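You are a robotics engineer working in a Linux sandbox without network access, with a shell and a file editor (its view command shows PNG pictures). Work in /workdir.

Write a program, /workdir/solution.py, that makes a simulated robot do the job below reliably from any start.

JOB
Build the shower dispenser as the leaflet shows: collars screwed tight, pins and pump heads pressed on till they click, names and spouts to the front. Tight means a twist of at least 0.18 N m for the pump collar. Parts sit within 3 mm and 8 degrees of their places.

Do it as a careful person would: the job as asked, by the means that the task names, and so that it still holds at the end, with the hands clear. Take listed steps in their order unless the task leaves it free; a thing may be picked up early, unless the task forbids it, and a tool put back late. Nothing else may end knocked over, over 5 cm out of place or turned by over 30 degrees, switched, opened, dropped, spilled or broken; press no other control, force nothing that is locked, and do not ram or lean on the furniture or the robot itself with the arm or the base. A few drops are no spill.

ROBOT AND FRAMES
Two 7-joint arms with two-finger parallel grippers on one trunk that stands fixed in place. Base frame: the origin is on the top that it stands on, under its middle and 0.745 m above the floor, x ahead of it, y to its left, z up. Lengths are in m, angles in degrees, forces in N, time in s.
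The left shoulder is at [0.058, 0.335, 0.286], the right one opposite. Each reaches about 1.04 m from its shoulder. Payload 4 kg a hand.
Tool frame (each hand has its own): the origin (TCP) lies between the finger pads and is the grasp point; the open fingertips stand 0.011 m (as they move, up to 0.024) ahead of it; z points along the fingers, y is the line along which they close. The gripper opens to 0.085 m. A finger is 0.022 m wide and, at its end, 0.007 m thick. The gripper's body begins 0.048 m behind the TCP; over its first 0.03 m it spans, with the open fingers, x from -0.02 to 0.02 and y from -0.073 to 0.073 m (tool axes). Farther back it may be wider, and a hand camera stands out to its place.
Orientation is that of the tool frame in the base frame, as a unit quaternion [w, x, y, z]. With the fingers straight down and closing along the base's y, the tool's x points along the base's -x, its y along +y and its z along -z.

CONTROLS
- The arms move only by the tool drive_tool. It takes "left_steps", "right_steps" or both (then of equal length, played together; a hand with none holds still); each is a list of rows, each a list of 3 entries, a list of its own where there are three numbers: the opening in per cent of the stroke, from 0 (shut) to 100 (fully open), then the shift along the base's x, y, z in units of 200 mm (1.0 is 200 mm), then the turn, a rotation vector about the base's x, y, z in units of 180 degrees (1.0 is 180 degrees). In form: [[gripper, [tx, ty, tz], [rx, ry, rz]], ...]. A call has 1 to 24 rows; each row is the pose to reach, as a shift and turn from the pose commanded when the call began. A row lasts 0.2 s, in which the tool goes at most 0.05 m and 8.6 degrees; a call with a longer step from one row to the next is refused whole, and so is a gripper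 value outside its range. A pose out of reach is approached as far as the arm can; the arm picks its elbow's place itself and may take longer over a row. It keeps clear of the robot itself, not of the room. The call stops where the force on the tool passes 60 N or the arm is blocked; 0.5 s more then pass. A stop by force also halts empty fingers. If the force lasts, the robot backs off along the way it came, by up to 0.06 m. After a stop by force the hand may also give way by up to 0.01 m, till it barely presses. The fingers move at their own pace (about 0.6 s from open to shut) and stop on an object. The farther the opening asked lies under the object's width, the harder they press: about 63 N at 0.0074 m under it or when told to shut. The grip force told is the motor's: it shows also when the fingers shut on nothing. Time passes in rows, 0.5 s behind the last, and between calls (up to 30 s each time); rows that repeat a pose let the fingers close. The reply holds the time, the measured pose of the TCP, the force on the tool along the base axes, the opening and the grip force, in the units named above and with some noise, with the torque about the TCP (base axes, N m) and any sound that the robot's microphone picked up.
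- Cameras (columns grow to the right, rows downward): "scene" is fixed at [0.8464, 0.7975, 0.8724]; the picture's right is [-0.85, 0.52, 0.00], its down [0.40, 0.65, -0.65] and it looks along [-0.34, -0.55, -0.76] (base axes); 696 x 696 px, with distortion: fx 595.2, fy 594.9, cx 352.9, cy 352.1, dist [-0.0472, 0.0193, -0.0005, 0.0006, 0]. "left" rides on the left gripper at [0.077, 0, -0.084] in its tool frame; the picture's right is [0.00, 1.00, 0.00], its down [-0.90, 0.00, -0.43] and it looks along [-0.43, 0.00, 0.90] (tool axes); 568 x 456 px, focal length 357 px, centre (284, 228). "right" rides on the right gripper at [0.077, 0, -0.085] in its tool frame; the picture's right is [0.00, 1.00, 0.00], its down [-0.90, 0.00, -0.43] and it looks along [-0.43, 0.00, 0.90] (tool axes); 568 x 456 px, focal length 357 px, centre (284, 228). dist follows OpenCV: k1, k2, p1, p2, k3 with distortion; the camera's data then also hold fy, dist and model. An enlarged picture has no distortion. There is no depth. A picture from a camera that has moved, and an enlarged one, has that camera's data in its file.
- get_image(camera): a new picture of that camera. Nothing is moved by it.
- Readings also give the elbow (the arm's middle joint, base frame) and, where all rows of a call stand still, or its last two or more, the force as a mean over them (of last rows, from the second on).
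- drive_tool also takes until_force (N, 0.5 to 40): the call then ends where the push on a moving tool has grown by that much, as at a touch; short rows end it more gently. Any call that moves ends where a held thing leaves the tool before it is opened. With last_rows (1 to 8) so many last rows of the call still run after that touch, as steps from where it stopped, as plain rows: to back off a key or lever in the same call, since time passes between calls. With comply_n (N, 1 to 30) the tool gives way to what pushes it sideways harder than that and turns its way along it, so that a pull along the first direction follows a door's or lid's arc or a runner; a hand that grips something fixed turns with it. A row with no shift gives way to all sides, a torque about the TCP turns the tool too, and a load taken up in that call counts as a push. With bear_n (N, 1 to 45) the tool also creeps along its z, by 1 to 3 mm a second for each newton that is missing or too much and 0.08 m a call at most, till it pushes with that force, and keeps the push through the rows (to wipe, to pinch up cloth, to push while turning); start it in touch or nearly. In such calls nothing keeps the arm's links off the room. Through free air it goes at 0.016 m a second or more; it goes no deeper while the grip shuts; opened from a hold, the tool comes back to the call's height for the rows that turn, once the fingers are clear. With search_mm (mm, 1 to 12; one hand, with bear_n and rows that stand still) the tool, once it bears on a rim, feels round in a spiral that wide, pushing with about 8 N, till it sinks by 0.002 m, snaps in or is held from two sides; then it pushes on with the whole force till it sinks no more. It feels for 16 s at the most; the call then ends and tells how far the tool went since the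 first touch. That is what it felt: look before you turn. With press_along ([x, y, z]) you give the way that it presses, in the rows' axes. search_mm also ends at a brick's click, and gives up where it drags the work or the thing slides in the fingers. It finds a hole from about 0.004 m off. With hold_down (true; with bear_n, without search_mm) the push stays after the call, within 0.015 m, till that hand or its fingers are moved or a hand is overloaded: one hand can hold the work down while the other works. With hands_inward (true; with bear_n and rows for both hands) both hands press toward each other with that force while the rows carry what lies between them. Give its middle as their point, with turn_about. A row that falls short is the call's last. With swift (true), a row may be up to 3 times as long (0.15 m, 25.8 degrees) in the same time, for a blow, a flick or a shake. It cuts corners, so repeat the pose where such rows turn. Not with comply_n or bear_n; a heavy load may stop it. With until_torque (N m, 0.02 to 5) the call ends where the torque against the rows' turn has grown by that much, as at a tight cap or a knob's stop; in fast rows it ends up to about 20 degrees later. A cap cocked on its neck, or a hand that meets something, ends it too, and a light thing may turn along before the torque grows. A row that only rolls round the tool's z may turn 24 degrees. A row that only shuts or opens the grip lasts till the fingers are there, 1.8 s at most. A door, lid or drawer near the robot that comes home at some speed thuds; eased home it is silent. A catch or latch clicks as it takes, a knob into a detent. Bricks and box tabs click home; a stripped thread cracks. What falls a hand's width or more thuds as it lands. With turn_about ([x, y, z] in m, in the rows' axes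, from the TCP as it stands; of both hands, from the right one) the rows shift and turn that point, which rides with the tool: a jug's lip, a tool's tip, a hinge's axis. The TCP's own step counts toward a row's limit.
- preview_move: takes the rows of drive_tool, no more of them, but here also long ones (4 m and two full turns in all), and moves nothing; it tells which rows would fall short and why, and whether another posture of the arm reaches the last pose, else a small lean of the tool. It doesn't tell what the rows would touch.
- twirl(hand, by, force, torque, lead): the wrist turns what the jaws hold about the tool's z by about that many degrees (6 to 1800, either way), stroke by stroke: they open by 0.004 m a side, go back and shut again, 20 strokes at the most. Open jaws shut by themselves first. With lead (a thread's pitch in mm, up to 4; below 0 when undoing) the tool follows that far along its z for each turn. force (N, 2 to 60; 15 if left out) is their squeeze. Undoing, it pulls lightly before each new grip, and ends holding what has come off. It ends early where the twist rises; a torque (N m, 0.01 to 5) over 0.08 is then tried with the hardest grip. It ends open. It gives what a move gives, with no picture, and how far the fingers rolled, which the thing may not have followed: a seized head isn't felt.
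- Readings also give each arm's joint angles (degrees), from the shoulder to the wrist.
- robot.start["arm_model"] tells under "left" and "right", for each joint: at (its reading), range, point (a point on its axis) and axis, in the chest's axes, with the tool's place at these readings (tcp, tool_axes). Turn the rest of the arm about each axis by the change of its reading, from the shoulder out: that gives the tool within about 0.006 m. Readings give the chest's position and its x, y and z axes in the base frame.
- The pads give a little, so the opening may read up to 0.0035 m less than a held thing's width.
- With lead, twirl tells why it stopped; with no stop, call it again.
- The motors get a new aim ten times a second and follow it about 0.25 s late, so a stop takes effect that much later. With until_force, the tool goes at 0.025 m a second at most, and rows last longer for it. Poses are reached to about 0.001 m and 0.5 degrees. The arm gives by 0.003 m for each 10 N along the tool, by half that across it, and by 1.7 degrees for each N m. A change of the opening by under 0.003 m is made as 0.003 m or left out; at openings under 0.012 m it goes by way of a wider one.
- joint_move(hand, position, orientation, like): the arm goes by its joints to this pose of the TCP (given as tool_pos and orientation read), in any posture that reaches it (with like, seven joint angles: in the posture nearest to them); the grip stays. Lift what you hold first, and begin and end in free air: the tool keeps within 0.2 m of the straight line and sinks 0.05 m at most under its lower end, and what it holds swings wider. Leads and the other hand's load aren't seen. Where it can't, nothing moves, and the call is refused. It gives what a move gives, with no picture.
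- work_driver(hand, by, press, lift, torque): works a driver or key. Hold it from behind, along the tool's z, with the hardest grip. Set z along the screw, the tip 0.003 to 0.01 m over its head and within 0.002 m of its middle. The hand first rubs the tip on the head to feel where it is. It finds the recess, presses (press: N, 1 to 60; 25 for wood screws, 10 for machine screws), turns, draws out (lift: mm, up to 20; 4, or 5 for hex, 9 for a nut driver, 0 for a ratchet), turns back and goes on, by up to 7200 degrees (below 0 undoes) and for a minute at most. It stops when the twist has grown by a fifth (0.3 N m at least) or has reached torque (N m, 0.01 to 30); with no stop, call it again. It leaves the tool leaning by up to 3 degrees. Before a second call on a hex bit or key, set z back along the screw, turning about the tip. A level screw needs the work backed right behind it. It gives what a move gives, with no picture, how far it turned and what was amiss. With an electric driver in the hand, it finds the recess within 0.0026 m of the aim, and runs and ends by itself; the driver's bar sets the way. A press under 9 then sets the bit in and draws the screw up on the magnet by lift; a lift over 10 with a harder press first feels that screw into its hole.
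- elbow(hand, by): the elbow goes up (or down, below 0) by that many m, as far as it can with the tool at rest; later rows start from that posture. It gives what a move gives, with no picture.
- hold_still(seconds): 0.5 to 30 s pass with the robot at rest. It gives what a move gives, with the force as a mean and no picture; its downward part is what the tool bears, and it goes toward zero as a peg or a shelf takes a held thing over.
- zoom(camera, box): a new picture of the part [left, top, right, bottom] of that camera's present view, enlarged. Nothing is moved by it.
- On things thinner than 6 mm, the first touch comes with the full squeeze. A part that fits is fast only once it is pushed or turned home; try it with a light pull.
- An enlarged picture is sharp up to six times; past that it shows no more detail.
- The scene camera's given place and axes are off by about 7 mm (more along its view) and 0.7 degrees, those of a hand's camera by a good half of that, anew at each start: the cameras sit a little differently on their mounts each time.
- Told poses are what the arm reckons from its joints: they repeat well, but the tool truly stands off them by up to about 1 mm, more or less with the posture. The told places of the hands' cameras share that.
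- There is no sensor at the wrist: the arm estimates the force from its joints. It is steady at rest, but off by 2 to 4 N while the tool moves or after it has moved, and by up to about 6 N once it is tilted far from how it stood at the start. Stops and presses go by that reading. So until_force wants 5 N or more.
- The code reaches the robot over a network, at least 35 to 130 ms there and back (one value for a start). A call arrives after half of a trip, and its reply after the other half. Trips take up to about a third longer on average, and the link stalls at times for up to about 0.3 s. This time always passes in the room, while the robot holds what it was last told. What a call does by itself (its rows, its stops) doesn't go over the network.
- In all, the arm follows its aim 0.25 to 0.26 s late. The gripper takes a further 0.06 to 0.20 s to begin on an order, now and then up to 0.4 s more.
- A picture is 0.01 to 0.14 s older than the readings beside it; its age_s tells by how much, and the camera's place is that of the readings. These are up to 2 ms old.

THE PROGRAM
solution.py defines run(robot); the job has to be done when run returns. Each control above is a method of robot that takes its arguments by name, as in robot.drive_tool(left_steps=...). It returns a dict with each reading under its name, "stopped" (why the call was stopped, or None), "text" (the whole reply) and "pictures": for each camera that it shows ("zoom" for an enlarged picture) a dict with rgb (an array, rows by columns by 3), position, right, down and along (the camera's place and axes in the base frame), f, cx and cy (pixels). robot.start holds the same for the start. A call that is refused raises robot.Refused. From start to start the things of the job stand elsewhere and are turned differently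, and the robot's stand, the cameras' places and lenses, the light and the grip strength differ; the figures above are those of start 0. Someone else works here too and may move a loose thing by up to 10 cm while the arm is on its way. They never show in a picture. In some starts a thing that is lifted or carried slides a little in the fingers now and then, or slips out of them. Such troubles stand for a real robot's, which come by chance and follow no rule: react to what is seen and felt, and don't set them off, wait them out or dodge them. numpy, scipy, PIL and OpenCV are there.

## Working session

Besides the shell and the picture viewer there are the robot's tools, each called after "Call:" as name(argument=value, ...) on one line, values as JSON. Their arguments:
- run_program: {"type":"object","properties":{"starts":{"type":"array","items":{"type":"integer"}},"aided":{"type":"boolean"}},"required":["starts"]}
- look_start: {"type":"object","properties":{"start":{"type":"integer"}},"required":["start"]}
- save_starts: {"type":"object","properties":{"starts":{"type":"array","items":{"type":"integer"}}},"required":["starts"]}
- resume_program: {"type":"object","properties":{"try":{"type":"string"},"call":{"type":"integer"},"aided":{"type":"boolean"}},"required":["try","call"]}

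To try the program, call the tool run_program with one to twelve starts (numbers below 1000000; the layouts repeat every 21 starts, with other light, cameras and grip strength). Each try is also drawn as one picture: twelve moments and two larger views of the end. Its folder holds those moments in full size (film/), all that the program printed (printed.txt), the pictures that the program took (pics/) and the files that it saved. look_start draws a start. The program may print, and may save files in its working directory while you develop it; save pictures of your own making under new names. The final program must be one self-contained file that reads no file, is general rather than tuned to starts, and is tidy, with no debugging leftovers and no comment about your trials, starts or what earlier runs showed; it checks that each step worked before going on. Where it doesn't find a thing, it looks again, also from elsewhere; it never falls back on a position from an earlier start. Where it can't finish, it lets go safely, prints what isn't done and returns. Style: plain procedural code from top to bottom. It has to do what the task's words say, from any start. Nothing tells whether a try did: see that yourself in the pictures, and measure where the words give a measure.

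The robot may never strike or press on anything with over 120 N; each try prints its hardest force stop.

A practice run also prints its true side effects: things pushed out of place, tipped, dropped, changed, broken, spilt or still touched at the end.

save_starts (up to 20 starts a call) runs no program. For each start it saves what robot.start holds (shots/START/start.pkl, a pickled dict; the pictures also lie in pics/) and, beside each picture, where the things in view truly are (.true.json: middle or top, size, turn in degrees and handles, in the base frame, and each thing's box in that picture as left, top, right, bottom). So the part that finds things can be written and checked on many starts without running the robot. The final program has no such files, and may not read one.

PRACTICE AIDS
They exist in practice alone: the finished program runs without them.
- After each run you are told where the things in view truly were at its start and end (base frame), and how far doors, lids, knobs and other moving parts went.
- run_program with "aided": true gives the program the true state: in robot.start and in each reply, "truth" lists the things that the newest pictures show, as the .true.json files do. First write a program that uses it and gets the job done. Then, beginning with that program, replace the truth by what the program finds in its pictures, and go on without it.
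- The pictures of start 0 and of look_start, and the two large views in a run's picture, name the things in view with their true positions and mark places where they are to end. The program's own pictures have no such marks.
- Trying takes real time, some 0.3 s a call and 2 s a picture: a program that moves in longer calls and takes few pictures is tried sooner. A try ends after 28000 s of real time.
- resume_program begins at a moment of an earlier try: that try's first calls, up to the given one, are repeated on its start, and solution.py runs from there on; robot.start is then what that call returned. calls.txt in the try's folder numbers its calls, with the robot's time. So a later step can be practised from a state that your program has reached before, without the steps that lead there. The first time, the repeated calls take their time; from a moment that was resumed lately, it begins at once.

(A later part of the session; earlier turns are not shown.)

```bash
cd /workdir && cat dev/p8_work.py
```

```text
# ---------------------------------------------------------------- picking up

def step_aside(hand, part):
    """Move the hand a little to the side for a second view of a part, to the dispenser's front if it can. Tells whether there was room."""
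    start, world, options = ARMS[hand]['aim'], obstacles(hand), []
    for rank, (x, y) in enumerate(((60, 0), (40, 0), (-45, 0), (0, 45), (0, -45))):
        T = shift(*WORK[:3, :3] @ [x, y, 12]) @ start
        view = dict(LENSES[hand], told=T @ MOUNT, blockers=[(fingers(width(hand)), T)])
        options.append((0.08 * rank - min(share_shown(view, part['body'], part['pose'], standing(part)), 0.7), T))
    for _, T in sorted(options, key=first):
        q = settle(hand, joints(hand)[None], T)[0]
        if len(postures(hand, T)[0]) and room(hand, q) > 8 and way_room(hand, joints(hand), q, hand_cloud(width(hand))[::3], world) > 8:
            return not glide(hand, T)
    return False


def locate(part, views, pose, shifts, slack):
    """Fit a part freely to the views, from the best of the shifts from a pose. Gives how well it agrees, and the pose."""
    others, body, best = standing(part), part['body'], (0.0, None)
    scores = np.mean([scan(view, body, pose, shifts, slack, others) for view in views], 0) - 0.004 / slack * np.linalg.norm(shifts * [1, 1, 0.2], axis=1)
    for _ in range(3):
        start = shifts[scores.argmax()]
        scores[np.linalg.norm(shifts - start, axis=1) < 4 * slack] = -1
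        T = fit([(view, body) for view in views], shift(*start) @ pose, (2, 2, 3, 3, 3, 4), slack * np.array([3, 2.4, 2]), others)[0]
        T = fit([(view, body) for view in views], T, (2, 2, 3, 3, 3, 4), (1, 0.7, 0.5, 0.4, 0.3), others)[0]
        colour = 'paper' if part['colour'] == 'black' else part['colour']
        score = np.average([agreement(view, body, colour, T, others) for view in views], weights=[share_shown(view, body, T, others) + 0.05 for view in views])
        if score > best[0] + 0.02:
            best = score, T
    return best


def measure(part, hand, least=LIKELY):
    """Look from two sides at a part that is in the dispenser and note its pose. Tells whether it was seen there."""
    wide, views = snap(hand, around(BASE, WORK)), [snap(hand, around(part['body'], part['pose'], 15))]
    if step_aside(hand, part):
        views.append(snap(hand, around(part['body'], part['pose'], 15)))
    sight_base([wide] + views)
    pose, near, heights = part['pose'], np.arange(-2, 2.1, 0.5), np.arange(-2, min(part['entry'], 30) + 3) - offset(part)[2]
    found = [locate(part, views, pose, lattice(near, near, heights), 0.5)]
    if found[0][0] < CERTAIN:
        found.append(locate(part, views, pose, lattice(range(-10, 11, 2), range(-44, 45, 2), heights[::2]) @ WORK[:3, :3].T, 1.2))
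    if found[0][0] < PLAIN and part['kind'] == 'plate':
        shifts = lattice((-1, 0, 1), range(-8, 9), heights) @ WORK[:3, :3].T
        found += [locate(part, views, tipped(part, pose, 'x', tilt), shifts, 0.8) for tilt in (-24, -12, 12, 24)]
    score, T = max(found, key=lambda pair: pair[0] + 0.05 * (pair is found[0]))
    log('measured', _s(T), score)
    if score > least:
        put_down(part, None, T, views[-1])
    return score > least


def examine(part, hand, view, way, T):
    """Look at a loose part from a second side too, and see whether it lies otherwise than at T. Gives how well it agrees, the way and the pose."""
    here, core, views = ARMS[hand]['aim'], where(part), [view]
    if step_aside(hand, part):
        views.append(snap(hand, around(part['body'], part['pose'], 22)))
        glide(hand, here)
    best = noted = weigh(views, part, way, T)
    for view in views:
        best = max(best, weigh(views, part, *recognise(part, view, core, 12)[1:]), key=first)
    for view in views:
        if 0.25 < best[0] < PLAIN:
            aslant = weigh(views, part, *recognise_anyhow(part, view, core)[1:])
            if aslant[0] > best[0] and max(gap(aslant[2], best[2])) > 4:
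                best = max(aslant, weigh(views, part, *recognise(part, view, apply(aslant[2], part['core']), 12)[1:]), key=first)
    log('examined', noted[0], best[0], _s(best[1]), _s(best[2]))
    return best if best[0] > noted[0] + 0.04 else noted


def inspect(part, hand):
    """Look at a part from where the hand stands and note how it lies. Tells whether it is where it was thought to be."""
    way, core, score = part['rest'], where(part), 0.0
    if way:
        view, others = snap(hand, around(part['body'], part['pose'], 22)), standing(part)
        score, T = refine_anyhow(view, part, part['pose'], others) if way is part['anyhow'] else refine(view, part, way, part['pose'], others)
        log('inspected', score, _s(way), _s(T))
        if score < PLAIN or part['lost_near'] is not None:
            score, way, T = examine(part, hand, view, way, T)
    else:
        here = ARMS[hand]['aim']
        seen = measure(part, hand)
        glide(hand, here)
        if seen:
            return True
    if score < CERTAIN:
        lose(part, core if part['lost_near'] is None else part['lost_near'])
        part['mistaken'].append(core)
        if seek(part, snap(hand), np.vstack([tiles(core, 1), over_dispenser()]), max(score + 0.05, SURE), True):
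            if score < DOUBTFUL or np.linalg.norm(where(part) - core) > 10:
                return False
        if score < DOUBTFUL:
            return False
        part['mistaken'].pop()
    put_down(part, way, T, view)
    return True


def lose(part, near):
    part.update(pose=None, grip=None, lost_near=np.array([near[0], near[1], MAT_TOP]))


def review(part, hand):
    """Look at the loose things round a part, and search for those that are gone. Tells whether the hand has stayed where it was."""
    view, gone = snap(hand), []
    for other in PARTS:
        way, T = other['rest'], other['pose']
        if T is None and (part['kind'], other['kind']) == ('pin', 'tube'):
            seek(other, view, tiles(where(part), 1))
        if other is not part and way and way is not other['anyhow'] and T is not None and np.linalg.norm(where(other) - where(part)) < 170:
            others = standing(other)
            if share_shown(view, way['body'], T, others) > 0.75:
                score, T = refine(view, other, way, T, others)
                log('review', other['name'], score, gap(T, other['pose'])) if score < 0.75 else 0
                if score > CERTAIN:
                    put_down(other, way, T)
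                elif score < 0.35 and not other['done']:
                    lose(other, where(other))
                    gone.append(other)
    gone = [other for other in gone if not seek(other, view, tiles(other['lost_near'], 1))]
    if gone:
        survey(gone)
    return not gone


def hopeful():
    """Whether it is worth going on: the part at hand has not used up its time for thought, and the arms have not run into things."""
    return time.process_time() < STATE['give_up'] and STATE['bumps'] < 2


def find(part):
    """Look for a part that is not where it was: with the scene camera, then from above."""
    lost, view = part['lost_near'] is not None, overview()
    if any(seek(part, view, spots, SURE, lost) for spots in regions(lost)):
        return True
    part['lost_near'] = part['lost_near'] if lost else WORK[:3, 3].copy()
    stations = apply(WORK, [(x, y, 0) for x, y in ((50, 0), (50, -250), (50, 250), (-90, 0), (-90, -300), (-90, 300), (50, -480), (50, 480))])
    stations = sorted([part['lost_near'], *stations], key=lambda station: np.linalg.norm(station - part['lost_near']))
    for (skip, least, anyhow), station in itertools.product(((0, SURE, lost), (4, DOUBTFUL, True)), stations):
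        hand = hopeful() and look_from(station, 380, skip)
        if hand:
            view = snap(hand)
            if any(seek(part, view, spots[np.linalg.norm(spots - station, axis=1) < 340], least, anyhow) for spots in regions(anyhow)):
                return True
    return False


def back_off(hand):
    """Draw the hand back along its fingers."""
    T = ARMS[hand]['aim']
    return glide(hand, T @ shift(0, 0, -20), 10) or glide(hand, T @ shift(0, 0, -HOVER))


def come_over(part):
    """Plan a part's next leg, and bring the hand over the part till a close look bears the plan out. Gives the leg, or None."""
    seen, leg, before, looks = False, None, None, 0
    for _ in range(24):
        if not hopeful() or part['pose'] is None and not find(part):
            return None
        leg, before = plan(part, leg if leg and max(gap(before, part['pose'])) < 20 else None), part['pose']
        if leg is None:
            hand = looks < 2 and look_from(where(part), 220, 3 * looks, part)
            if not hand:
                return None
            seen = inspect(part, hand) and review(part, hand)
            looks += seen
            continue
        hand, hover = leg['hand'], part['pose'] @ leg['G'] @ shift(0, 0, -HOVER)
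        far, turned = gap(tool(hand), hover)
        if seen and far < 15 and turned < 12:
            return leg
        open_to(hand, leg['opening'])
        arrived = use(hand) and travel(hand, hover)
        if not arrived:
            part['failed'] += [(hand, part['pose'] @ leg['G'])] * 3
        seen = arrived and inspect(part, hand) and review(part, hand)
    return None


def holding(part, leg):
    return max(leg['across'] - part['squeeze'], 0) + 1 < width(leg['hand']) < leg['across'] + 3.5


def still_there(part, hand):
    """Whether a last look from close by shows a part where it was noted."""
    way, others = part['rest'], standing(part)
    body, colour = (way['body'], colour_of(part, way)) if way else (part['body'], 'paper')
    view = snap(hand, around(part['body'], part['pose'], 15))
    T = fit([(view, body)], part['pose'], (1.5, 1.5, 1, 1, 1, 1.5), (1.5, 1, 0.7, 0.5), others)[0]
    score, shown = agreement(view, body, colour, T, others), share_shown(view, body, T, others)
    log('last look', score, shown, gap(T, part['pose']))
    return score > 0.5 or shown < 0.15


def take(part, leg):
    """Grip a part and lift it. Tells whether the hand got hold of it."""
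    hand, hold = leg['hand'], part['pose'] @ leg['G']
    open_to(hand, leg['opening'])
    if not glide(hand, hold @ shift(0, 0, -30), 20, until_force=10) and (mishaps(part, hand, hold) > 4 or still_there(part, hand)):
        glide(hand, hold, 4.5, until_force=7)
    missed = apply(inverse(hold), tool(hand)[:3, 3])
    if missed[2] > -1.5:
        set_opening(hand, leg['across'] - part['squeeze'])
        if holding(part, leg):
            T, lift = ARMS[hand]['aim'], lift_height(part)
            part.update(grip=shift(-missed[0], 0, -missed[2]) @ inverse(leg['G']), pose=None, mistaken=[])
            glide(hand, raised(T, 12), 6) or glide(hand, raised(T, lift), 25)
            return True
        set_opening(hand, leg['opening'])
    part['failed'].append((hand, hold))
    glide(hand, hold @ shift(0, 0, -HOVER), 15)
    return False


# ---------------------------------------------------------------- putting down

def held(part, view):
    return view['tool'] @ part['grip']


def look_in_hand(part, view):
    """See how a part sits in the fingers. Tells whether it is there."""
    body, axes, expected = part['body'], view['tool'], held(part, view)
    T = fit([(view, body)], expected, (1.5, 0.3, 0.5, 0.7, 1.5, 1), (1.5, 1.2, 0.8, 0.5, 0.3, 0.3), axes=axes)[0]
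    score = agreement(view, body, part['colour'], T)
    if score < SURE or gap(T, expected)[0] > 1.5:
        reach = 8 + int(0.3 * np.abs(apply(part['grip'], corners(body))[:, 0]).max())
        shifts = lattice(range(-reach, reach + 1), [0], range(-10, 15)) @ axes[:3, :3].T
        pivot = axes @ shift(0, 0, 14)
        turned = [pivot @ turn('y', tilt) @ inverse(pivot) @ expected for tilt in range(-30, 31, 3)]
        scores = np.array([scan(view, body, U, shifts, 0.8) for U in turned]) - 0.04 / reach * np.linalg.norm(shifts, axis=1)
        for row in np.argsort(-scores.max(1))[:4]:
            U = shift(*shifts[scores[row].argmax()]) @ turned[row]
            U = fit([(view, body)], U, (3, 0.3, 3, 0.7, 4, 1), (1.5, 1.2, 0.8, 0.5, 0.3, 0.3), axes=axes)[0]
            agrees = agreement(view, body, part['colour'], U) - 0.03
            if agrees > score:
                score, T = agrees, U
    if score > 0.4:
        part['grip'] = inverse(axes) @ T
    return score > 0.4


def sight_base(views, in_hand=()):
    """Note the pose of the dispenser, with all that sits in it, as a hand's camera sees it, unless too little of it shows."""
    others = [thing for thing in standing() if thing is not FIXED['base']] + list(in_hand)
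    if max(len(edge_points(view, BASE, WORK, others)[0]) for view in views) < 100:
        return
    level, shifts = levelled(WORK), 0.5 * lattice(range(-7, 8), range(-7, 8), [0])
    scores = np.mean([scan(view, BASE, level, shifts, 0.5, others) for view in views], 0) - 0.01 * np.linalg.norm(shifts, axis=1)
    T = fit([(view, BASE) for view in views], shift(*shifts[scores.argmax()]) @ level, (3, 3, 1.5, 0.15, 0.15, 1), (1.2, 1, 0.8, 0.6, 0.5, 0.4), others)[0]
    for part in PARTS:
        if part['pose'] is not None and part['rest'] is None:
            part['pose'] = T @ inverse(WORK) @ part['pose']
    set_base(T)


def sight_place(part, hand):
    """Look at a held part and at its place. Gives how the place is shifted by the part under it, or None if the held part is not seen."""
    below, mouth = part['onto'], raised(WORK @ part['place'], min(part['entry'], 30))
    wide = snap(hand, around(BASE, WORK))
    close = snap(hand, np.vstack([around(part['body'], tool(hand) @ part['grip']), around(part['body'], mouth)]))
    if not look_in_hand(part, close):
        return None
    in_hand = [(part['body']['solids'], held(part, close))]
    sight_base([wide, close], in_hand)
    if not below:
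        return np.eye(4)
    others, top = standing(below) + in_hand, [0, 0, below['body']['hi'][2]]
    T = align(close, below['body'], below['pose'], 0.3, others=others)
    below['pose'] = fit([(close, below['body'])], T, (2, 2, 0.1, 0.2, 0.2, 0.5), (1, 0.7, 0.5, 0.4, 0.3), others)[0]
    return shift(*(apply(below['pose'], top) - apply(WORK @ below['place'], top))[:2], 0)


def as_it_hangs(part, world):
    """Goals on the mat for a held part, with the fingers straight down however it may sit in them."""
    for spot, yaw in itertools.product(free_spots(world), range(0, 360, 60)):
        T = turn('z', yaw) @ DOWN @ part['grip']
        under = np.r_[apply(T, part['core'])[:2], placed(part_cloud(part), [T])[:, 2].min()]
        yield dict(pose=shift(*spot - under) @ T, way=part['anyhow'], entry=10, drop=30)


def choose_goal(part, leg, keep=True):
    """Keep a leg's goal if the part can go there as it now sits in the fingers, or else choose another. Tells whether there is one."""
    PLANNED.clear()
    world, G = surroundings(part), inverse(part['grip'])
    home = goals_at(part, WORK @ part['place']) * (keep and not leg['goal']['way'])
    stops = (goal for T, way in stopovers(part, world) for goal in goals_at(part, T, way))
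    for goals in ([leg['goal']] * keep, home, stops, as_it_hangs(part, world)):
        best = np.inf
        for goal in sorted(goals, key=lambda goal: (goal['pose'] @ G)[2, 2]):
            lean = angle((goal['pose'] @ G)[:3, 2], [0, 0, -1])
            if lean < 77 and lean / 20 + 0.5 < best:
                cost, height = landing(part, leg['hand'], G, leg['across'], goal, world)
                if cost + lean / 20 < best:
                    best, choice = cost + lean / 20, dict(goal=goal, height=height)
        if best < np.inf:
            leg.update(choice)
            return True
    return False


def feel_round(hand):
    """Feel round for the way in, from where a held part bears on a rim."""
    drive(hand, [ARMS[hand]['aim']] * 2, bear_n=10, search_mm=3, press_along=[0, 0, -1])
    ARMS[hand]['aim'] = tool(hand)


def push_home(hand, most):
    """Push straight down from a touch, harder and harder up to most newtons. Tells whether a click was heard."""
    start, clicks = tool(hand), STATE['clicks']
    for _ in range(16):
        lacking = most - STATE['reply'][hand + '_ft_force'][2]
        if lacking < 0 or STATE['clicks'] > clicks or tool(hand)[2, 3] < start[2, 3] - 18:
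            break
        drift = (tool(hand) - start)[:2, 3]
        if glide(hand, shift(*-0.6 * drift, -np.clip(0.3 * lacking, 1.5, 4)) @ ARMS[hand]['aim']):
            break
    glide(hand, frame(np.r_[start[:2, 3], tool(hand)[2, 3]], start[:3, :3]))
    return STATE['clicks'] > clicks


def lower(part, leg, T, attempt):
    """Lower a held part till the tool is at T or the part stops. Tells whether it may be let go there."""
    hand, goal = leg['hand'], leg['goal']
    if glide(hand, raised(T, goal['entry'] + 6), 5, until_force=7) and tool(hand)[2, 3] > T[2, 3] + goal['entry'] + 8:
        return False
    glide(hand, raised(T, leg['height']), 4, until_force=7)
    if not goal['way'] and holding(part, leg):
        if tool(hand)[2, 3] - T[2, 3] > goal['drop'] + 1 + 5 * part['clicks'] * (not attempt):
            feel_round(hand)
        if part['clicks'] and tool(hand)[2, 3] - T[2, 3] < part['entry'] - 4 * (part['kind'] == 'pin') + 1:
            part['fast'] = push_home(hand, 50 if T[2, 2] < -0.95 else 14)
    short = tool(hand)[2, 3] - T[2, 3]
    log('short', short)
    if short < leg['height'] - 1 and not part['clicks']:
        glide(hand, raised(ARMS[hand]['aim'], leg['height'] - short))
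    return part['fast'] or holding(part, leg) and short < (leg['height'] + 10 if goal['way'] else goal['drop'] + 1)


def let_go(part, leg):
    set_opening(leg['hand'], leg['across'] + LET_GO)
    near = tool(leg['hand'])[:3, 3]
    back_off(leg['hand'])
    lose(part, near)


def put(part, leg):
    """Carry a held part to its leg's goal, or else to a stopover, and let it go there. Tells whether that was done."""
    hand, tries = leg['hand'], 0
    for _ in range(10):
        goal = leg['goal']
        arrived = holding(part, leg) and travel(hand, raised(goal['pose'] @ inverse(part['grip']), goal['entry'] + 30), part)
        if not holding(part, leg):
            return False
        if arrived and not goal['way']:
            error = sight_place(part, hand)
        else:
            error = np.eye(4) if look_in_hand(part, snap(hand, around(part['body'], tool(hand) @ part['grip'], 15))) else None
        if not choose_goal(part, leg, tries < 4):
            return False
        if arrived and (error is not None or goal['way']) and leg['goal'] is goal:
            there = goal['pose'] if goal['way'] else error @ goal['pose']
            T = there @ inverse(part['grip'])
            if lower(part, leg, T, tries):
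                let_go(part, leg)
                if goal['way'] is not part['anyhow']:
                    put_down(part, goal['way'], there)
                return True
            glide(hand, raised(T, goal['entry'] + 30), 15)
            if goal['way'] and holding(part, leg):
                FIXED['unknown thing %d' % len(FIXED)] = [rod(25, 0, 25)], shift(*apply(there, part['core'])[:2], MAT_TOP)
        tries = 0 if tries == 4 else tries + 1
    return False


# ---------------------------------------------------------------- checking and fastening

def offset(part):
    """How far a part is off its place, in the work frame."""
    return apply(inverse(WORK) @ part['pose'], part['core']) - apply(part['place'], part['core'])


def askew(part):
    """By how many degrees a part is turned or tilted from its place."""
    T = inverse(WORK) @ part['pose']
    turned = abs(wrap(heading(T[:, 0]) * part['turns'])) / max(part['turns'], 1)
    return max(turned, angle(T[:3, 2], [0, 0, 1]))


def seated(part):
    """Whether a part sits in its place, or as far in as it goes before it is pressed or screwed home."""
    if part['pose'] is None or part['rest']:
        return False
    aside, high, slack = np.linalg.norm(offset(part)[:2]), offset(part)[2], 1.5 * bool(part['onto'] or part['fast'])
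    return aside < 2.7 + 2.5 * slack and askew(part) < 6 + slack and high < 2.7 + (part['rests_at'] + 6) * bool(part['rests_at']) * (not part['fast'])


def come_upright(part, tips, opening):
    """Bring a hand with its fingers straight down over a part in the dispenser, and look at the part.

    Gives the hand and the pose that has the fingertips on the part's axis at the height tips over the mat, or None.
    """
    world, options = surroundings(part), []
    for hand, yaw in itertools.product(HANDS, range(0, 360, 30)):
        T = WORK @ shift(*part['place'][:2, 3], tips + fingertip(opening)) @ turn('z', yaw) @ DOWN
        if hand_room(T, opening - 2, opening, world) > 0.5:
            cost = max(arm_cost(raised(T, up), hand, world) for up in (0, HOVER))
            options.append((cost + (hand != STATE['busy']) + gap(tool(hand), T)[1] / 200, hand, T))
    for cost, hand, T in sorted(options, key=first)[:3]:
        open_to(hand, opening)
        if cost < np.inf and use(hand) and travel(hand, raised(T, HOVER)) and measure(part, hand):
            if not seated(part):
                return None
            top = apply(part['pose'], [0, 0, part['body']['hi'][2]])
            T = frame(np.r_[top[:2], WORK[2, 3] + tips + fingertip(opening)], T[:3, :3])
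            glide(hand, raised(T, HOVER - 15))
            return hand, T
    return None


def press(part):
    """Press a pin or a head home with the shut fingertips."""
    stance = come_upright(part, part['place'][2, 3] + part['body']['hi'][2], 0)
    if stance:
        hand, T = stance
        glide(hand, raised(T, offset(part)[2] + 8), 15)
        glide(hand, raised(T, -3), 4, until_force=7)
        part['fast'] = push_home(hand, 52) or tool(hand)[2, 3] < T[2, 3] + 1.5
        back_off(hand)


TWIST, LEAST_TWIST = 0.3, 0.23
PITCH = 3.0
SWEEP = 120


def roll_to(hand, place, wrist):
    """Roll the upright tool till its last joint stands at the angle wrist, and bring it to the place."""
    start, by = ARMS[hand]['aim'], wrist - ARMS[hand]['sense'][6] * joints(hand)[6]
    count = int(abs(by) / 7) + 1
    shares = (np.arange(count) + 1) / count
    upright = (turn('z', heading(start[:, 0]) + 180) @ DOWN)[:3, :3]
    drive(hand, [frame(start[:3, 3] + k * (place - start[:3, 3]), upright) @ turn('z', k * by) for k in shares])


def tighten(part):
    """Screw a collar down till the twist has risen to TWIST, in strokes that keep the wrist far from its limits."""
    stance = come_upright(part, 108.7, 42)
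    if stance:
        hand, T = stance
        high = offset(part)[2]
        roll_to(hand, ARMS[hand]['aim'][:3, 3], -SWEEP / 2)
        if not glide(hand, raised(frame(T[:3, 3], ARMS[hand]['aim'][:3, :3]), np.clip(high - 3, 0, 4)), 8, until_force=10):
            for _ in range(13):
                stopped = command('twirl', hand=hand, by=SWEEP, force=20, torque=TWIST, lead=PITCH)['stopped']
                ARMS[hand].update(aim=tool(hand), opening=width(hand))
                log('stroke', joints(hand), six(inverse(WORK) @ tool(hand)))
                if stopped:
                    slips_at = re.search(r'about ([0-9.]+) N m', stopped)
                    part['fast'] = 'torque asked' in stopped or bool(slips_at) and float(slips_at[1]) >= LEAST_TWIST
                    break
                high -= PITCH * SWEEP / 360
                roll_to(hand, raised(T, np.clip(high - 3, 0, 4))[:3, 3], -SWEEP / 2)
        back_off(hand)
```

```bash
cd /workdir && cat dev/p9_run.py dev/p2_parts.py dev/p0_head.py
```

```text
# ---------------------------------------------------------------- the job

PATIENCE = 900.0


def bring(part, leg):
    """Take a part along a leg of its way. Tells whether that has put it into the dispenser."""
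    if not take(part, leg):
        return False
    if put(part, leg):
        return not leg['goal']['way']
    hand, goal = leg['hand'], leg['goal']
    near = tool(hand)[:3, 3]
    if holding(part, leg):
        glide(hand, raised(ARMS[hand]['aim'], 25 - near[2]), 4, until_force=6)
        let_go(part, leg)
    elif not goal['way'] and np.linalg.norm((tool(hand) @ part['grip'] - goal['pose'])[:2, 3]) < 10:
        let_go(part, leg)
        put_down(part, None, goal['pose'])
        if measure(part, hand, SURE):
            return True
    lose(part, near)
    return False


def make_room(part):
    """Put aside the nearest loose part that hems in a part or its place. Tells whether there was one that could be taken."""
    cloud = placed(part_cloud(part), [part['pose'], WORK @ part['place']])
    loose = [p for p in PARTS if p is not part and not p['done'] and p['pose'] is not None and p['rest'] and not p['rest']['by_holder']]
    for apart, other in sorted(((clearance(cloud, [(p['body']['solids'], p['pose'])], 70.0), p) for p in loose), key=first):
        leg = apart < 70 and come_over(other)
        if leg:
            bring(other, leg)
            return True
    return False


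def fasten(part):
    """Check a part that has been put in, and press or screw it home if it needs that. Tells whether it is done."""
    seen = part['kind'] == 'collar' or measure(part, STATE['busy'])
    for _ in range(3):
        if seen and seated(part) and part['rests_at'] and not part['fast']:
            (press if part['clicks'] else tighten)(part)
            part['pose'] = raised(part['pose'], -offset(part)[2] * part['fast'])
            seen = measure(part, STATE['busy'])
    if part['fast'] and not seated(part):
        hand = look_from(where(part), 220, 0, part)
        seen = hand and measure(part, hand)
    return seated(part) and (part['fast'] or seen and not part['rests_at'])


def fit_part(part):
    """Bring a part to its place, fasten it and check it. Tells whether it is done."""
    STATE['give_up'] = time.process_time() + PATIENCE
    for _ in range(16):
        leg = come_over(part)
        if seated(part) or leg and bring(part, leg):
            if fasten(part):
                return True
            if part['fast']:
                return False
        elif leg is None and (part['pose'] is None or not make_room(part)):
            return False
    return False


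def get_ready(robot):
    """Raise the arms, set the cameras right and find the dispenser and the parts. Tells whether that worked."""
    STATE.update(robot=robot, reply=robot.start, steady=False, busy='left', clicks=0, bumps=0, give_up=time.process_time() + PATIENCE)
    read_arms(robot.start)
    LENSES.update({name: as_view(picture, name) for name, picture in robot.start['pictures'].items()})
    PARTS[:] = kit()
    for hand in HANDS:
        glide(hand, raised(tool(hand), 430 - tool(hand)[2, 3]))
    for hand in HANDS:
        park(hand)
        calibrate(hand)
    if not find_workplace():
        return False
    survey(PARTS)
    for part in PARTS:
        if part['pose'] is None:
            find(part)
    tubes = [dict(new_part('empty tube', 'tube', 'wood'), done=True) for part in PARTS if part['kind'] == 'pin' and not part['holder']]
    PARTS.extend(tubes)
    survey(tubes)
    return True


def run(robot):
    try:
        if get_ready(robot):
            for part in PARTS:
                part['done'] = part['done'] or fit_part(part)
                if not part['done']:
                    break
    except robot.Refused as trouble:
        print('Stopped:', trouble)
    for hand in HANDS:
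        park(hand)
    missing = [part['name'] for part in PARTS if not part['done']]
    print('Not done: ' + ', '.join(missing) if missing else 'The dispenser is built.')
# ---------------------------------------------------------------- the kit
# The work frame lies on the mat under the middle pocket: x points to the dispenser's front, y along its bar.

MAT_TOP = 12.0
POCKETS = {'green': -62.0, 'orange': 0.0, 'blue': 62.0}
SIDES = (-1, 1)
DOWN = turn('y', 180)

MAT = shape([box(-80, 210, -391, 391, -MAT_TOP, 0)], 12)
MAT_RIM = shape(MAT['solids'], 3)
TABLE_FRONT = 255.0
BASE = shape(
    [box(-28.8, 85.7, -111.8, 111.8, 0, 5.6), box(34.9, 86, -95, 95, 5.6, 11), box(37.6, 83.5, -91.2, 91.2, 5.6, 11, cut=True),
     box(23, 27, -111.8, 111.8, 5.6, 33.8), box(-28.8, -23, -111.8, 111.8, 5.6, 51.7)]
    + [s for k in SIDES for s in (box(-23, 23, k * 85, k * 111.8, 5.6, 69.5), rod(9.8, 69.5, 88.8, 0, k * 100), box(-23, 23, k * 23, k * 39, 5.6, 33.6),
                                  rod(4.4, 87.6, 88.8, 0, k * 100, cut=True), rod(3.4, 86, 87.6, 0, k * 100, cut=True))]
    + [s for k in SIDES for y in POCKETS.values() for s in (box(27, 35.8, y + k * 22.8, y + k * 25.9, 5.6, 25.8),
                                                            box(33.2, 35.8, y + k * 19.8, y + k * 22.8, 5.6, 25.8))])
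STOPS = [box(x, x + 26, k * 96, k * 121, 0, 8) for x in (-38, 69) for k in SIDES] + [box(-28.8, 85.7, -111.8, 111.8, -12, 5.6)]
LEAFLET = shape([box(-5, 0, -210, 210, 0, 297)]
                + [box(-1, 0, y + 1, y + 100, z + 1, z + 86, cut=True) for y in (-202, -101, 0, 101) for z in (8, 95, 182)], 8)
LEANING = turn('y', -30)
TRUNK = [rod(55, 0, 100), box(-130, 45, -35, 35, 50, 105), rod(28, 100, 1200, -20)]


def rest(pose, holder=(), by_holder=False):
    """A way for a part to lie: its pose over the surface, the wooden holder under it in the part's frame, and whether that is the plainer to see."""
    return dict(pose=pose, holder=list(holder), by_holder=by_holder)


def kind(solids, core, turns, rests, grips, step, keep=None, **facts):
    """core is a point in the part's bulk; turns tells how many turns about z leave it the same, 0 for a round part.

    A grip is a point between the pads, a turn that takes y to the closing line, the width, and how far the fingertips reach past the point.
    Among the facts: entry is how far over its place the part begins to be guided, drop how far over it it may be let go,
    and lean how far the tool may lean as it puts the part in; a part that clicks or is screwed stops at rests_at till then.
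    detail is its shape with edges that are too many or too alike to fit it by.
    """
    body = dict(shape(solids, step, keep), core=np.array(core, float))
    for way in rests:
        way['body'] = both = shape(solids + [s for s in way['holder'] if s['edges']], step, keep)
        depth = np.max([depth_in(s, both['P'] + both['radius'][:, None] * both['n1']) for s in solids], 0)
        both.update(dict(own=depth < -3) if way['by_holder'] else dict(own=depth > -0.05, core=body['core']))
    return dict({'squeeze': 8, 'rests_at': 0, 'clicks': False, 'detail': body, **facts}, body=body, core=body['core'], size=float(np.linalg.norm(body['hi'] - body['lo'])),
                turns=turns, rests=rests, anyhow=dict(rest(None), body=body), grips=grips)


def lying(height, tilt=90, axis='y'):
    return rest(shift(0, 0, height) @ turn(axis, tilt))


UPRIGHT = np.eye(4)
ALONG_X, ALONG_Y, ALONG_Z = turn('z', 90), np.eye(4), turn('x', 90)
ALL_ROUND = [turn('z', yaw) for yaw in range(0, 180, 30)]
LABEL_ROWS = [19, 21, 23]
PIN_TUBE = [rod(6.5, -23, 0)]
GRID = [box(-18, 18, -86, 86, 15, 21)] + [box(k * 15, k * 18, -86, 86, 0, 15) for k in SIDES]
SLOTS = [box(-15, 15, y - 2.8, y + 2.8, 15, 21, cut=True) for y in np.linspace(-79.3, 79.3, 18)]
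KINDS = dict(
    trough=kind([box(-22, 22, -90, 90, 0, 3)]
                + [s for k in SIDES for s in (box(k * 19, k * 22, -90, 90, 3, 16), box(-19, 19, k * 87, k * 90, 3, 16))],
                (0, 0, 8), 2, [rest(UPRIGHT), lying(16, 180), lying(22), lying(90, 90, 'x')],
                [((k * 20.5, y, 12), ALONG_X, 3, 4) for y in (12, -12, 35, -35, 60, -60) for k in SIDES]
                + [((x, y, 8), line, across, 4) for x, line, across in ((0, ALONG_X, 44), (14, ALONG_Z, 16), (-14, ALONG_Z, 16)) for y in (0, 72, -72)],
                3, entry=6, drop=3, lean=16),
    grid=kind(GRID + [SLOTS[k] for k in (0, 1, 6, 11, 16, 17)], (0, 0, 15), 2, [rest(UPRIGHT), lying(21, 180), lying(18), lying(86, 90, 'x')],
              [((0, y, 16), ALONG_X, 36, 4) for y in (0, 20, -20, 42, -42, 62, -62)]
              + [((0, y, 8), ALONG_X, 36, 4) for y in (0, 70, -70)]
              + [((k * 11, y, 10.5), ALONG_Z, 21, 4) for k in SIDES for y in (0, 70, -70)], 3, entry=13, drop=9, lean=16, detail=shape(GRID + SLOTS, 3)),
    plate=kind([box(-2.5, 2.5, -22, 22, 0, 30, 0.8)], (0, 0, 18), 1,
               [rest(UPRIGHT, [box(i * 2.9, i * 8, k * 11, k * 19, 0, 9, edges=False) for i in SIDES for k in SIDES]), lying(2.5), lying(22, 90, 'x')],
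               [((0, y, z), ALONG_X, 5, 4) for y, z in ((0, 25), (0, 5), (17, 15), (-17, 15))] + [((0, 0, z), ALONG_Y, 44, 4) for z in (24, 15, 6)]
               + [((0, y, 15), ALONG_Z, 30, 4) for y in (0, 14, -14)], 1.2, entry=22, drop=8, lean=76),
    bottle=kind([box(-22, 22, -22, 22, 0, 82, 2.5), rod(11, 82, 103.2), rod(7.5, 102, 103.2, cut=True)], (0, 0, 45), 4, [rest(UPRIGHT), lying(22)],
                [((0, 0, z), line, 44, 12) for z in (68, 52, 16) for line in (ALONG_X, ALONG_Y)],
                2, lambda P: (np.hypot(P[:, 0], P[:, 1]) > 14) | (P[:, 2] > 88), entry=64, drop=3, lean=46, squeeze=5),
    bar=kind([box(-17.9, 17.9, -111.9, 111.9, 0, 5.9)] + [rod(13.4, 4.9, 5.9, 0, y, cut=True) for y in POCKETS.values()]
             + [rod(4.5, 4.9, 5.9, 0, k * 100, cut=True) for k in SIDES], (0, 0, 3), 2,
             [rest(shift(0, 0, 10), [box(-20, 20, k * 79, k * 87, -10, 0, edges=False) for k in SIDES]), rest(UPRIGHT)],
             [((0, y, 3), ALONG_X, 36, 3.5) for y in (0, 31, -31, 85, -85)] + [((k * 12, 0, 3), ALONG_Z, 6, 4) for k in SIDES], 2.5, entry=22, drop=4, lean=16),
    pin=kind([rod(7.5, 0, 11), rod(6, 11, 12.5), rod(3, -20, 0, fillet=1)], (0, 0, 6), 0,
             [rest(shift(0, 0, 23), PIN_TUBE), lying(7.5), lying(12.5, 180)],
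             [((0, 0, z), line, across, 4.5) for z, across in ((6, 15), (8, 15), (-12, 6)) for line in ALL_ROUND] + [((0, 0, -3.7), ALONG_Z, 32.5, 4.5)],
             1, entry=21, drop=10, lean=61, rests_at=7, clicks=True),
    pump=kind([rod(10.5, 0, 1.3), rod(6, 1.3, 20, fillet=0.8), rod(3.5, 20, 31, fillet=1), rod(7, -29, 0), rod(5, -35, -29, edges=False), rod(2.5, -96, -29)],
              (0, 0, 10), 0, [rest(shift(0, 0, 98), [rod(11.1, -98, 0)], True), lying(10.5, 85.2)],
              [((0, 0, z), line, across, 8) for z, across in ((12, 12), (-15, 14)) for line in ALL_ROUND] + [((0, 0, z), ALONG_Y, 5, 4) for z in (-52, -82)],
              1.5, lambda P: np.abs(P[:, 2] + 33.5) > 5, entry=96, drop=12, lean=61),
    collar=kind([rod(14.5, 0, 19), rod(13.3, 19, 20), rod(6.4, 17, 20, cut=True), rod(11.8, 0, 17, cut=True)], (0, 0, 12), 0,
                [rest(UPRIGHT), lying(20, 180), lying(14.5)], [((0, 0, 11), line, 29, 7) for line in ALL_ROUND] + [((0, 0, 10), ALONG_Z, 20, 7)],
                1.2, entry=46, drop=10, lean=61, rests_at=7),
    head=kind([rod(12, 0, 10), rod(13, 10, 18.3, fillet=2.5), box(0, 50, -3.4, 3.4, 12.3, 16.8, 1), rod(2.2, 8.3, 12.3, 46.5, edges=False), rod(5, 0, 1.3, cut=True)],
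              (0, 0, 11), 1, [rest(UPRIGHT), lying(18.3, 180), lying(13, 90, 'x'), lying(13, -90, 'x')],
              [((0, 0, 11), turn('z', yaw), 26, 7) for yaw in (0, 30, -30)]
              + [((0, 0, 9.2), ALONG_Z, 18.3, 7), ((18.5, 0, 14.5), ALONG_X, 63, 5), ((31, 0, 14.5), ALONG_Y, 6.8, 4), ((31, 0, 14.5), ALONG_Z, 4.5, 4)],
              1.2, entry=11, drop=8, lean=61, rests_at=7, clicks=True),
    tube=kind([rod(6.5, 0, 23), rod(3.6, 21, 23, cut=True)], (0, 0, 12), 0, [rest(UPRIGHT)], [], 1))


def new_part(name, kind_name, colour, place=None, onto=None):
    return dict(KINDS[kind_name], name=name, kind=kind_name, colour=colour, place=place, onto=onto,
                pose=None, rest=None, holder=None, grip=None, lost_near=None, fast=False, done=False, failed=[], mistaken=[])


def kit():
    """The parts in the leaflet's order, each with its place in the work frame and the part that it goes onto."""
    trough = new_part('drip trough', 'trough', 'white', shift(60.4, 0, 6))
    parts = [trough, new_part('drip grid', 'grid', 'black', shift(60.4, 0, 9), trough)]
    parts += [new_part(c + ' name plate', 'plate', c, shift(30.05, y, 12)) for c, y in POCKETS.items()]
    row = [new_part(c + ' bottle', 'bottle', c, shift(0, y, 6)) for c, y in POCKETS.items()]
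    parts += row + [new_part('locking bar', 'bar', 'black', shift(0, 0, 89))]
    parts += [new_part(name + ' pin', 'pin', 'red', shift(0, y, 95)) for name, y in (('first', -100), ('second', 100))]
    for name, colour, z in (('pump', 'white', 111.3), ('collar', 'chrome', 95), ('head', 'black', 132)):
        layer = [new_part('%s of the %s bottle' % (name, c), name, colour, shift(0, POCKETS[c], z), onto) for c, onto in zip(POCKETS, row)]
        parts, row = parts + layer, layer if name == 'pump' else row
    return parts


# ---------------------------------------------------------------- the gripper

MOUNT = frame((76.75, 0, -85), Rotation.from_euler('zyx', [90, -25.5, 0], degrees=True).as_matrix())
STROKE = 85.0


def fingertip(opening):
    """How far the fingertips stand ahead of the tool point."""
    return float(np.sqrt(57.15 ** 2 - (opening / 2 - 6) ** 2) - 33.1)


def fingers(opening):
    g, tip = opening / 2, fingertip(opening)
    return [s for k in SIDES for s in (
        box(-11, 11, k * g, k * (g + 6.7), tip - 37.5, tip), box(-7.5, 7.5, k * (g + 6.7), k * (g + 12.7), tip - 38, tip - 7),
        box(-19.5, 19.5, k * g, k * (g + 14), tip - 58, tip - 38), box(-14, 14, k * (g + 14), k * (g + 31), tip - 60, tip - 40),
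        box(-19.5, 19.5, 0, k * max(g + 31, 62), -100, max(tip - 58, -48)))]


HAND = [rod(39, -170, -98), box(-55, -30, -14, 14, -122, -83), box(35, 99, -14, 14, -122, -83), box(35, 79, -47, 47, -168, -139)]


def pads(opening):
    """The finger pads without their rounded corners and their hidden backs."""
    g, tip = opening / 2 + 0.05, fingertip(opening)
    return shape([box(-11, 11, k * g, k * (g + 6.6), tip - 37.5, tip) for k in SIDES], 1.0,
                 lambda P: ~((P[:, 2] > tip - 4) & (np.abs(P[:, 0]) > 7)) & ~((np.abs(P[:, 1]) > g + 2) & (P[:, 0] < 10) & (P[:, 2] < tip - 1)))
"""Builds the shower dispenser as its leaflet shows. Lengths are in mm and angles in degrees."""
import itertools
import re
import time

import cv2
import numpy as np
from scipy.spatial.transform import Rotation
```

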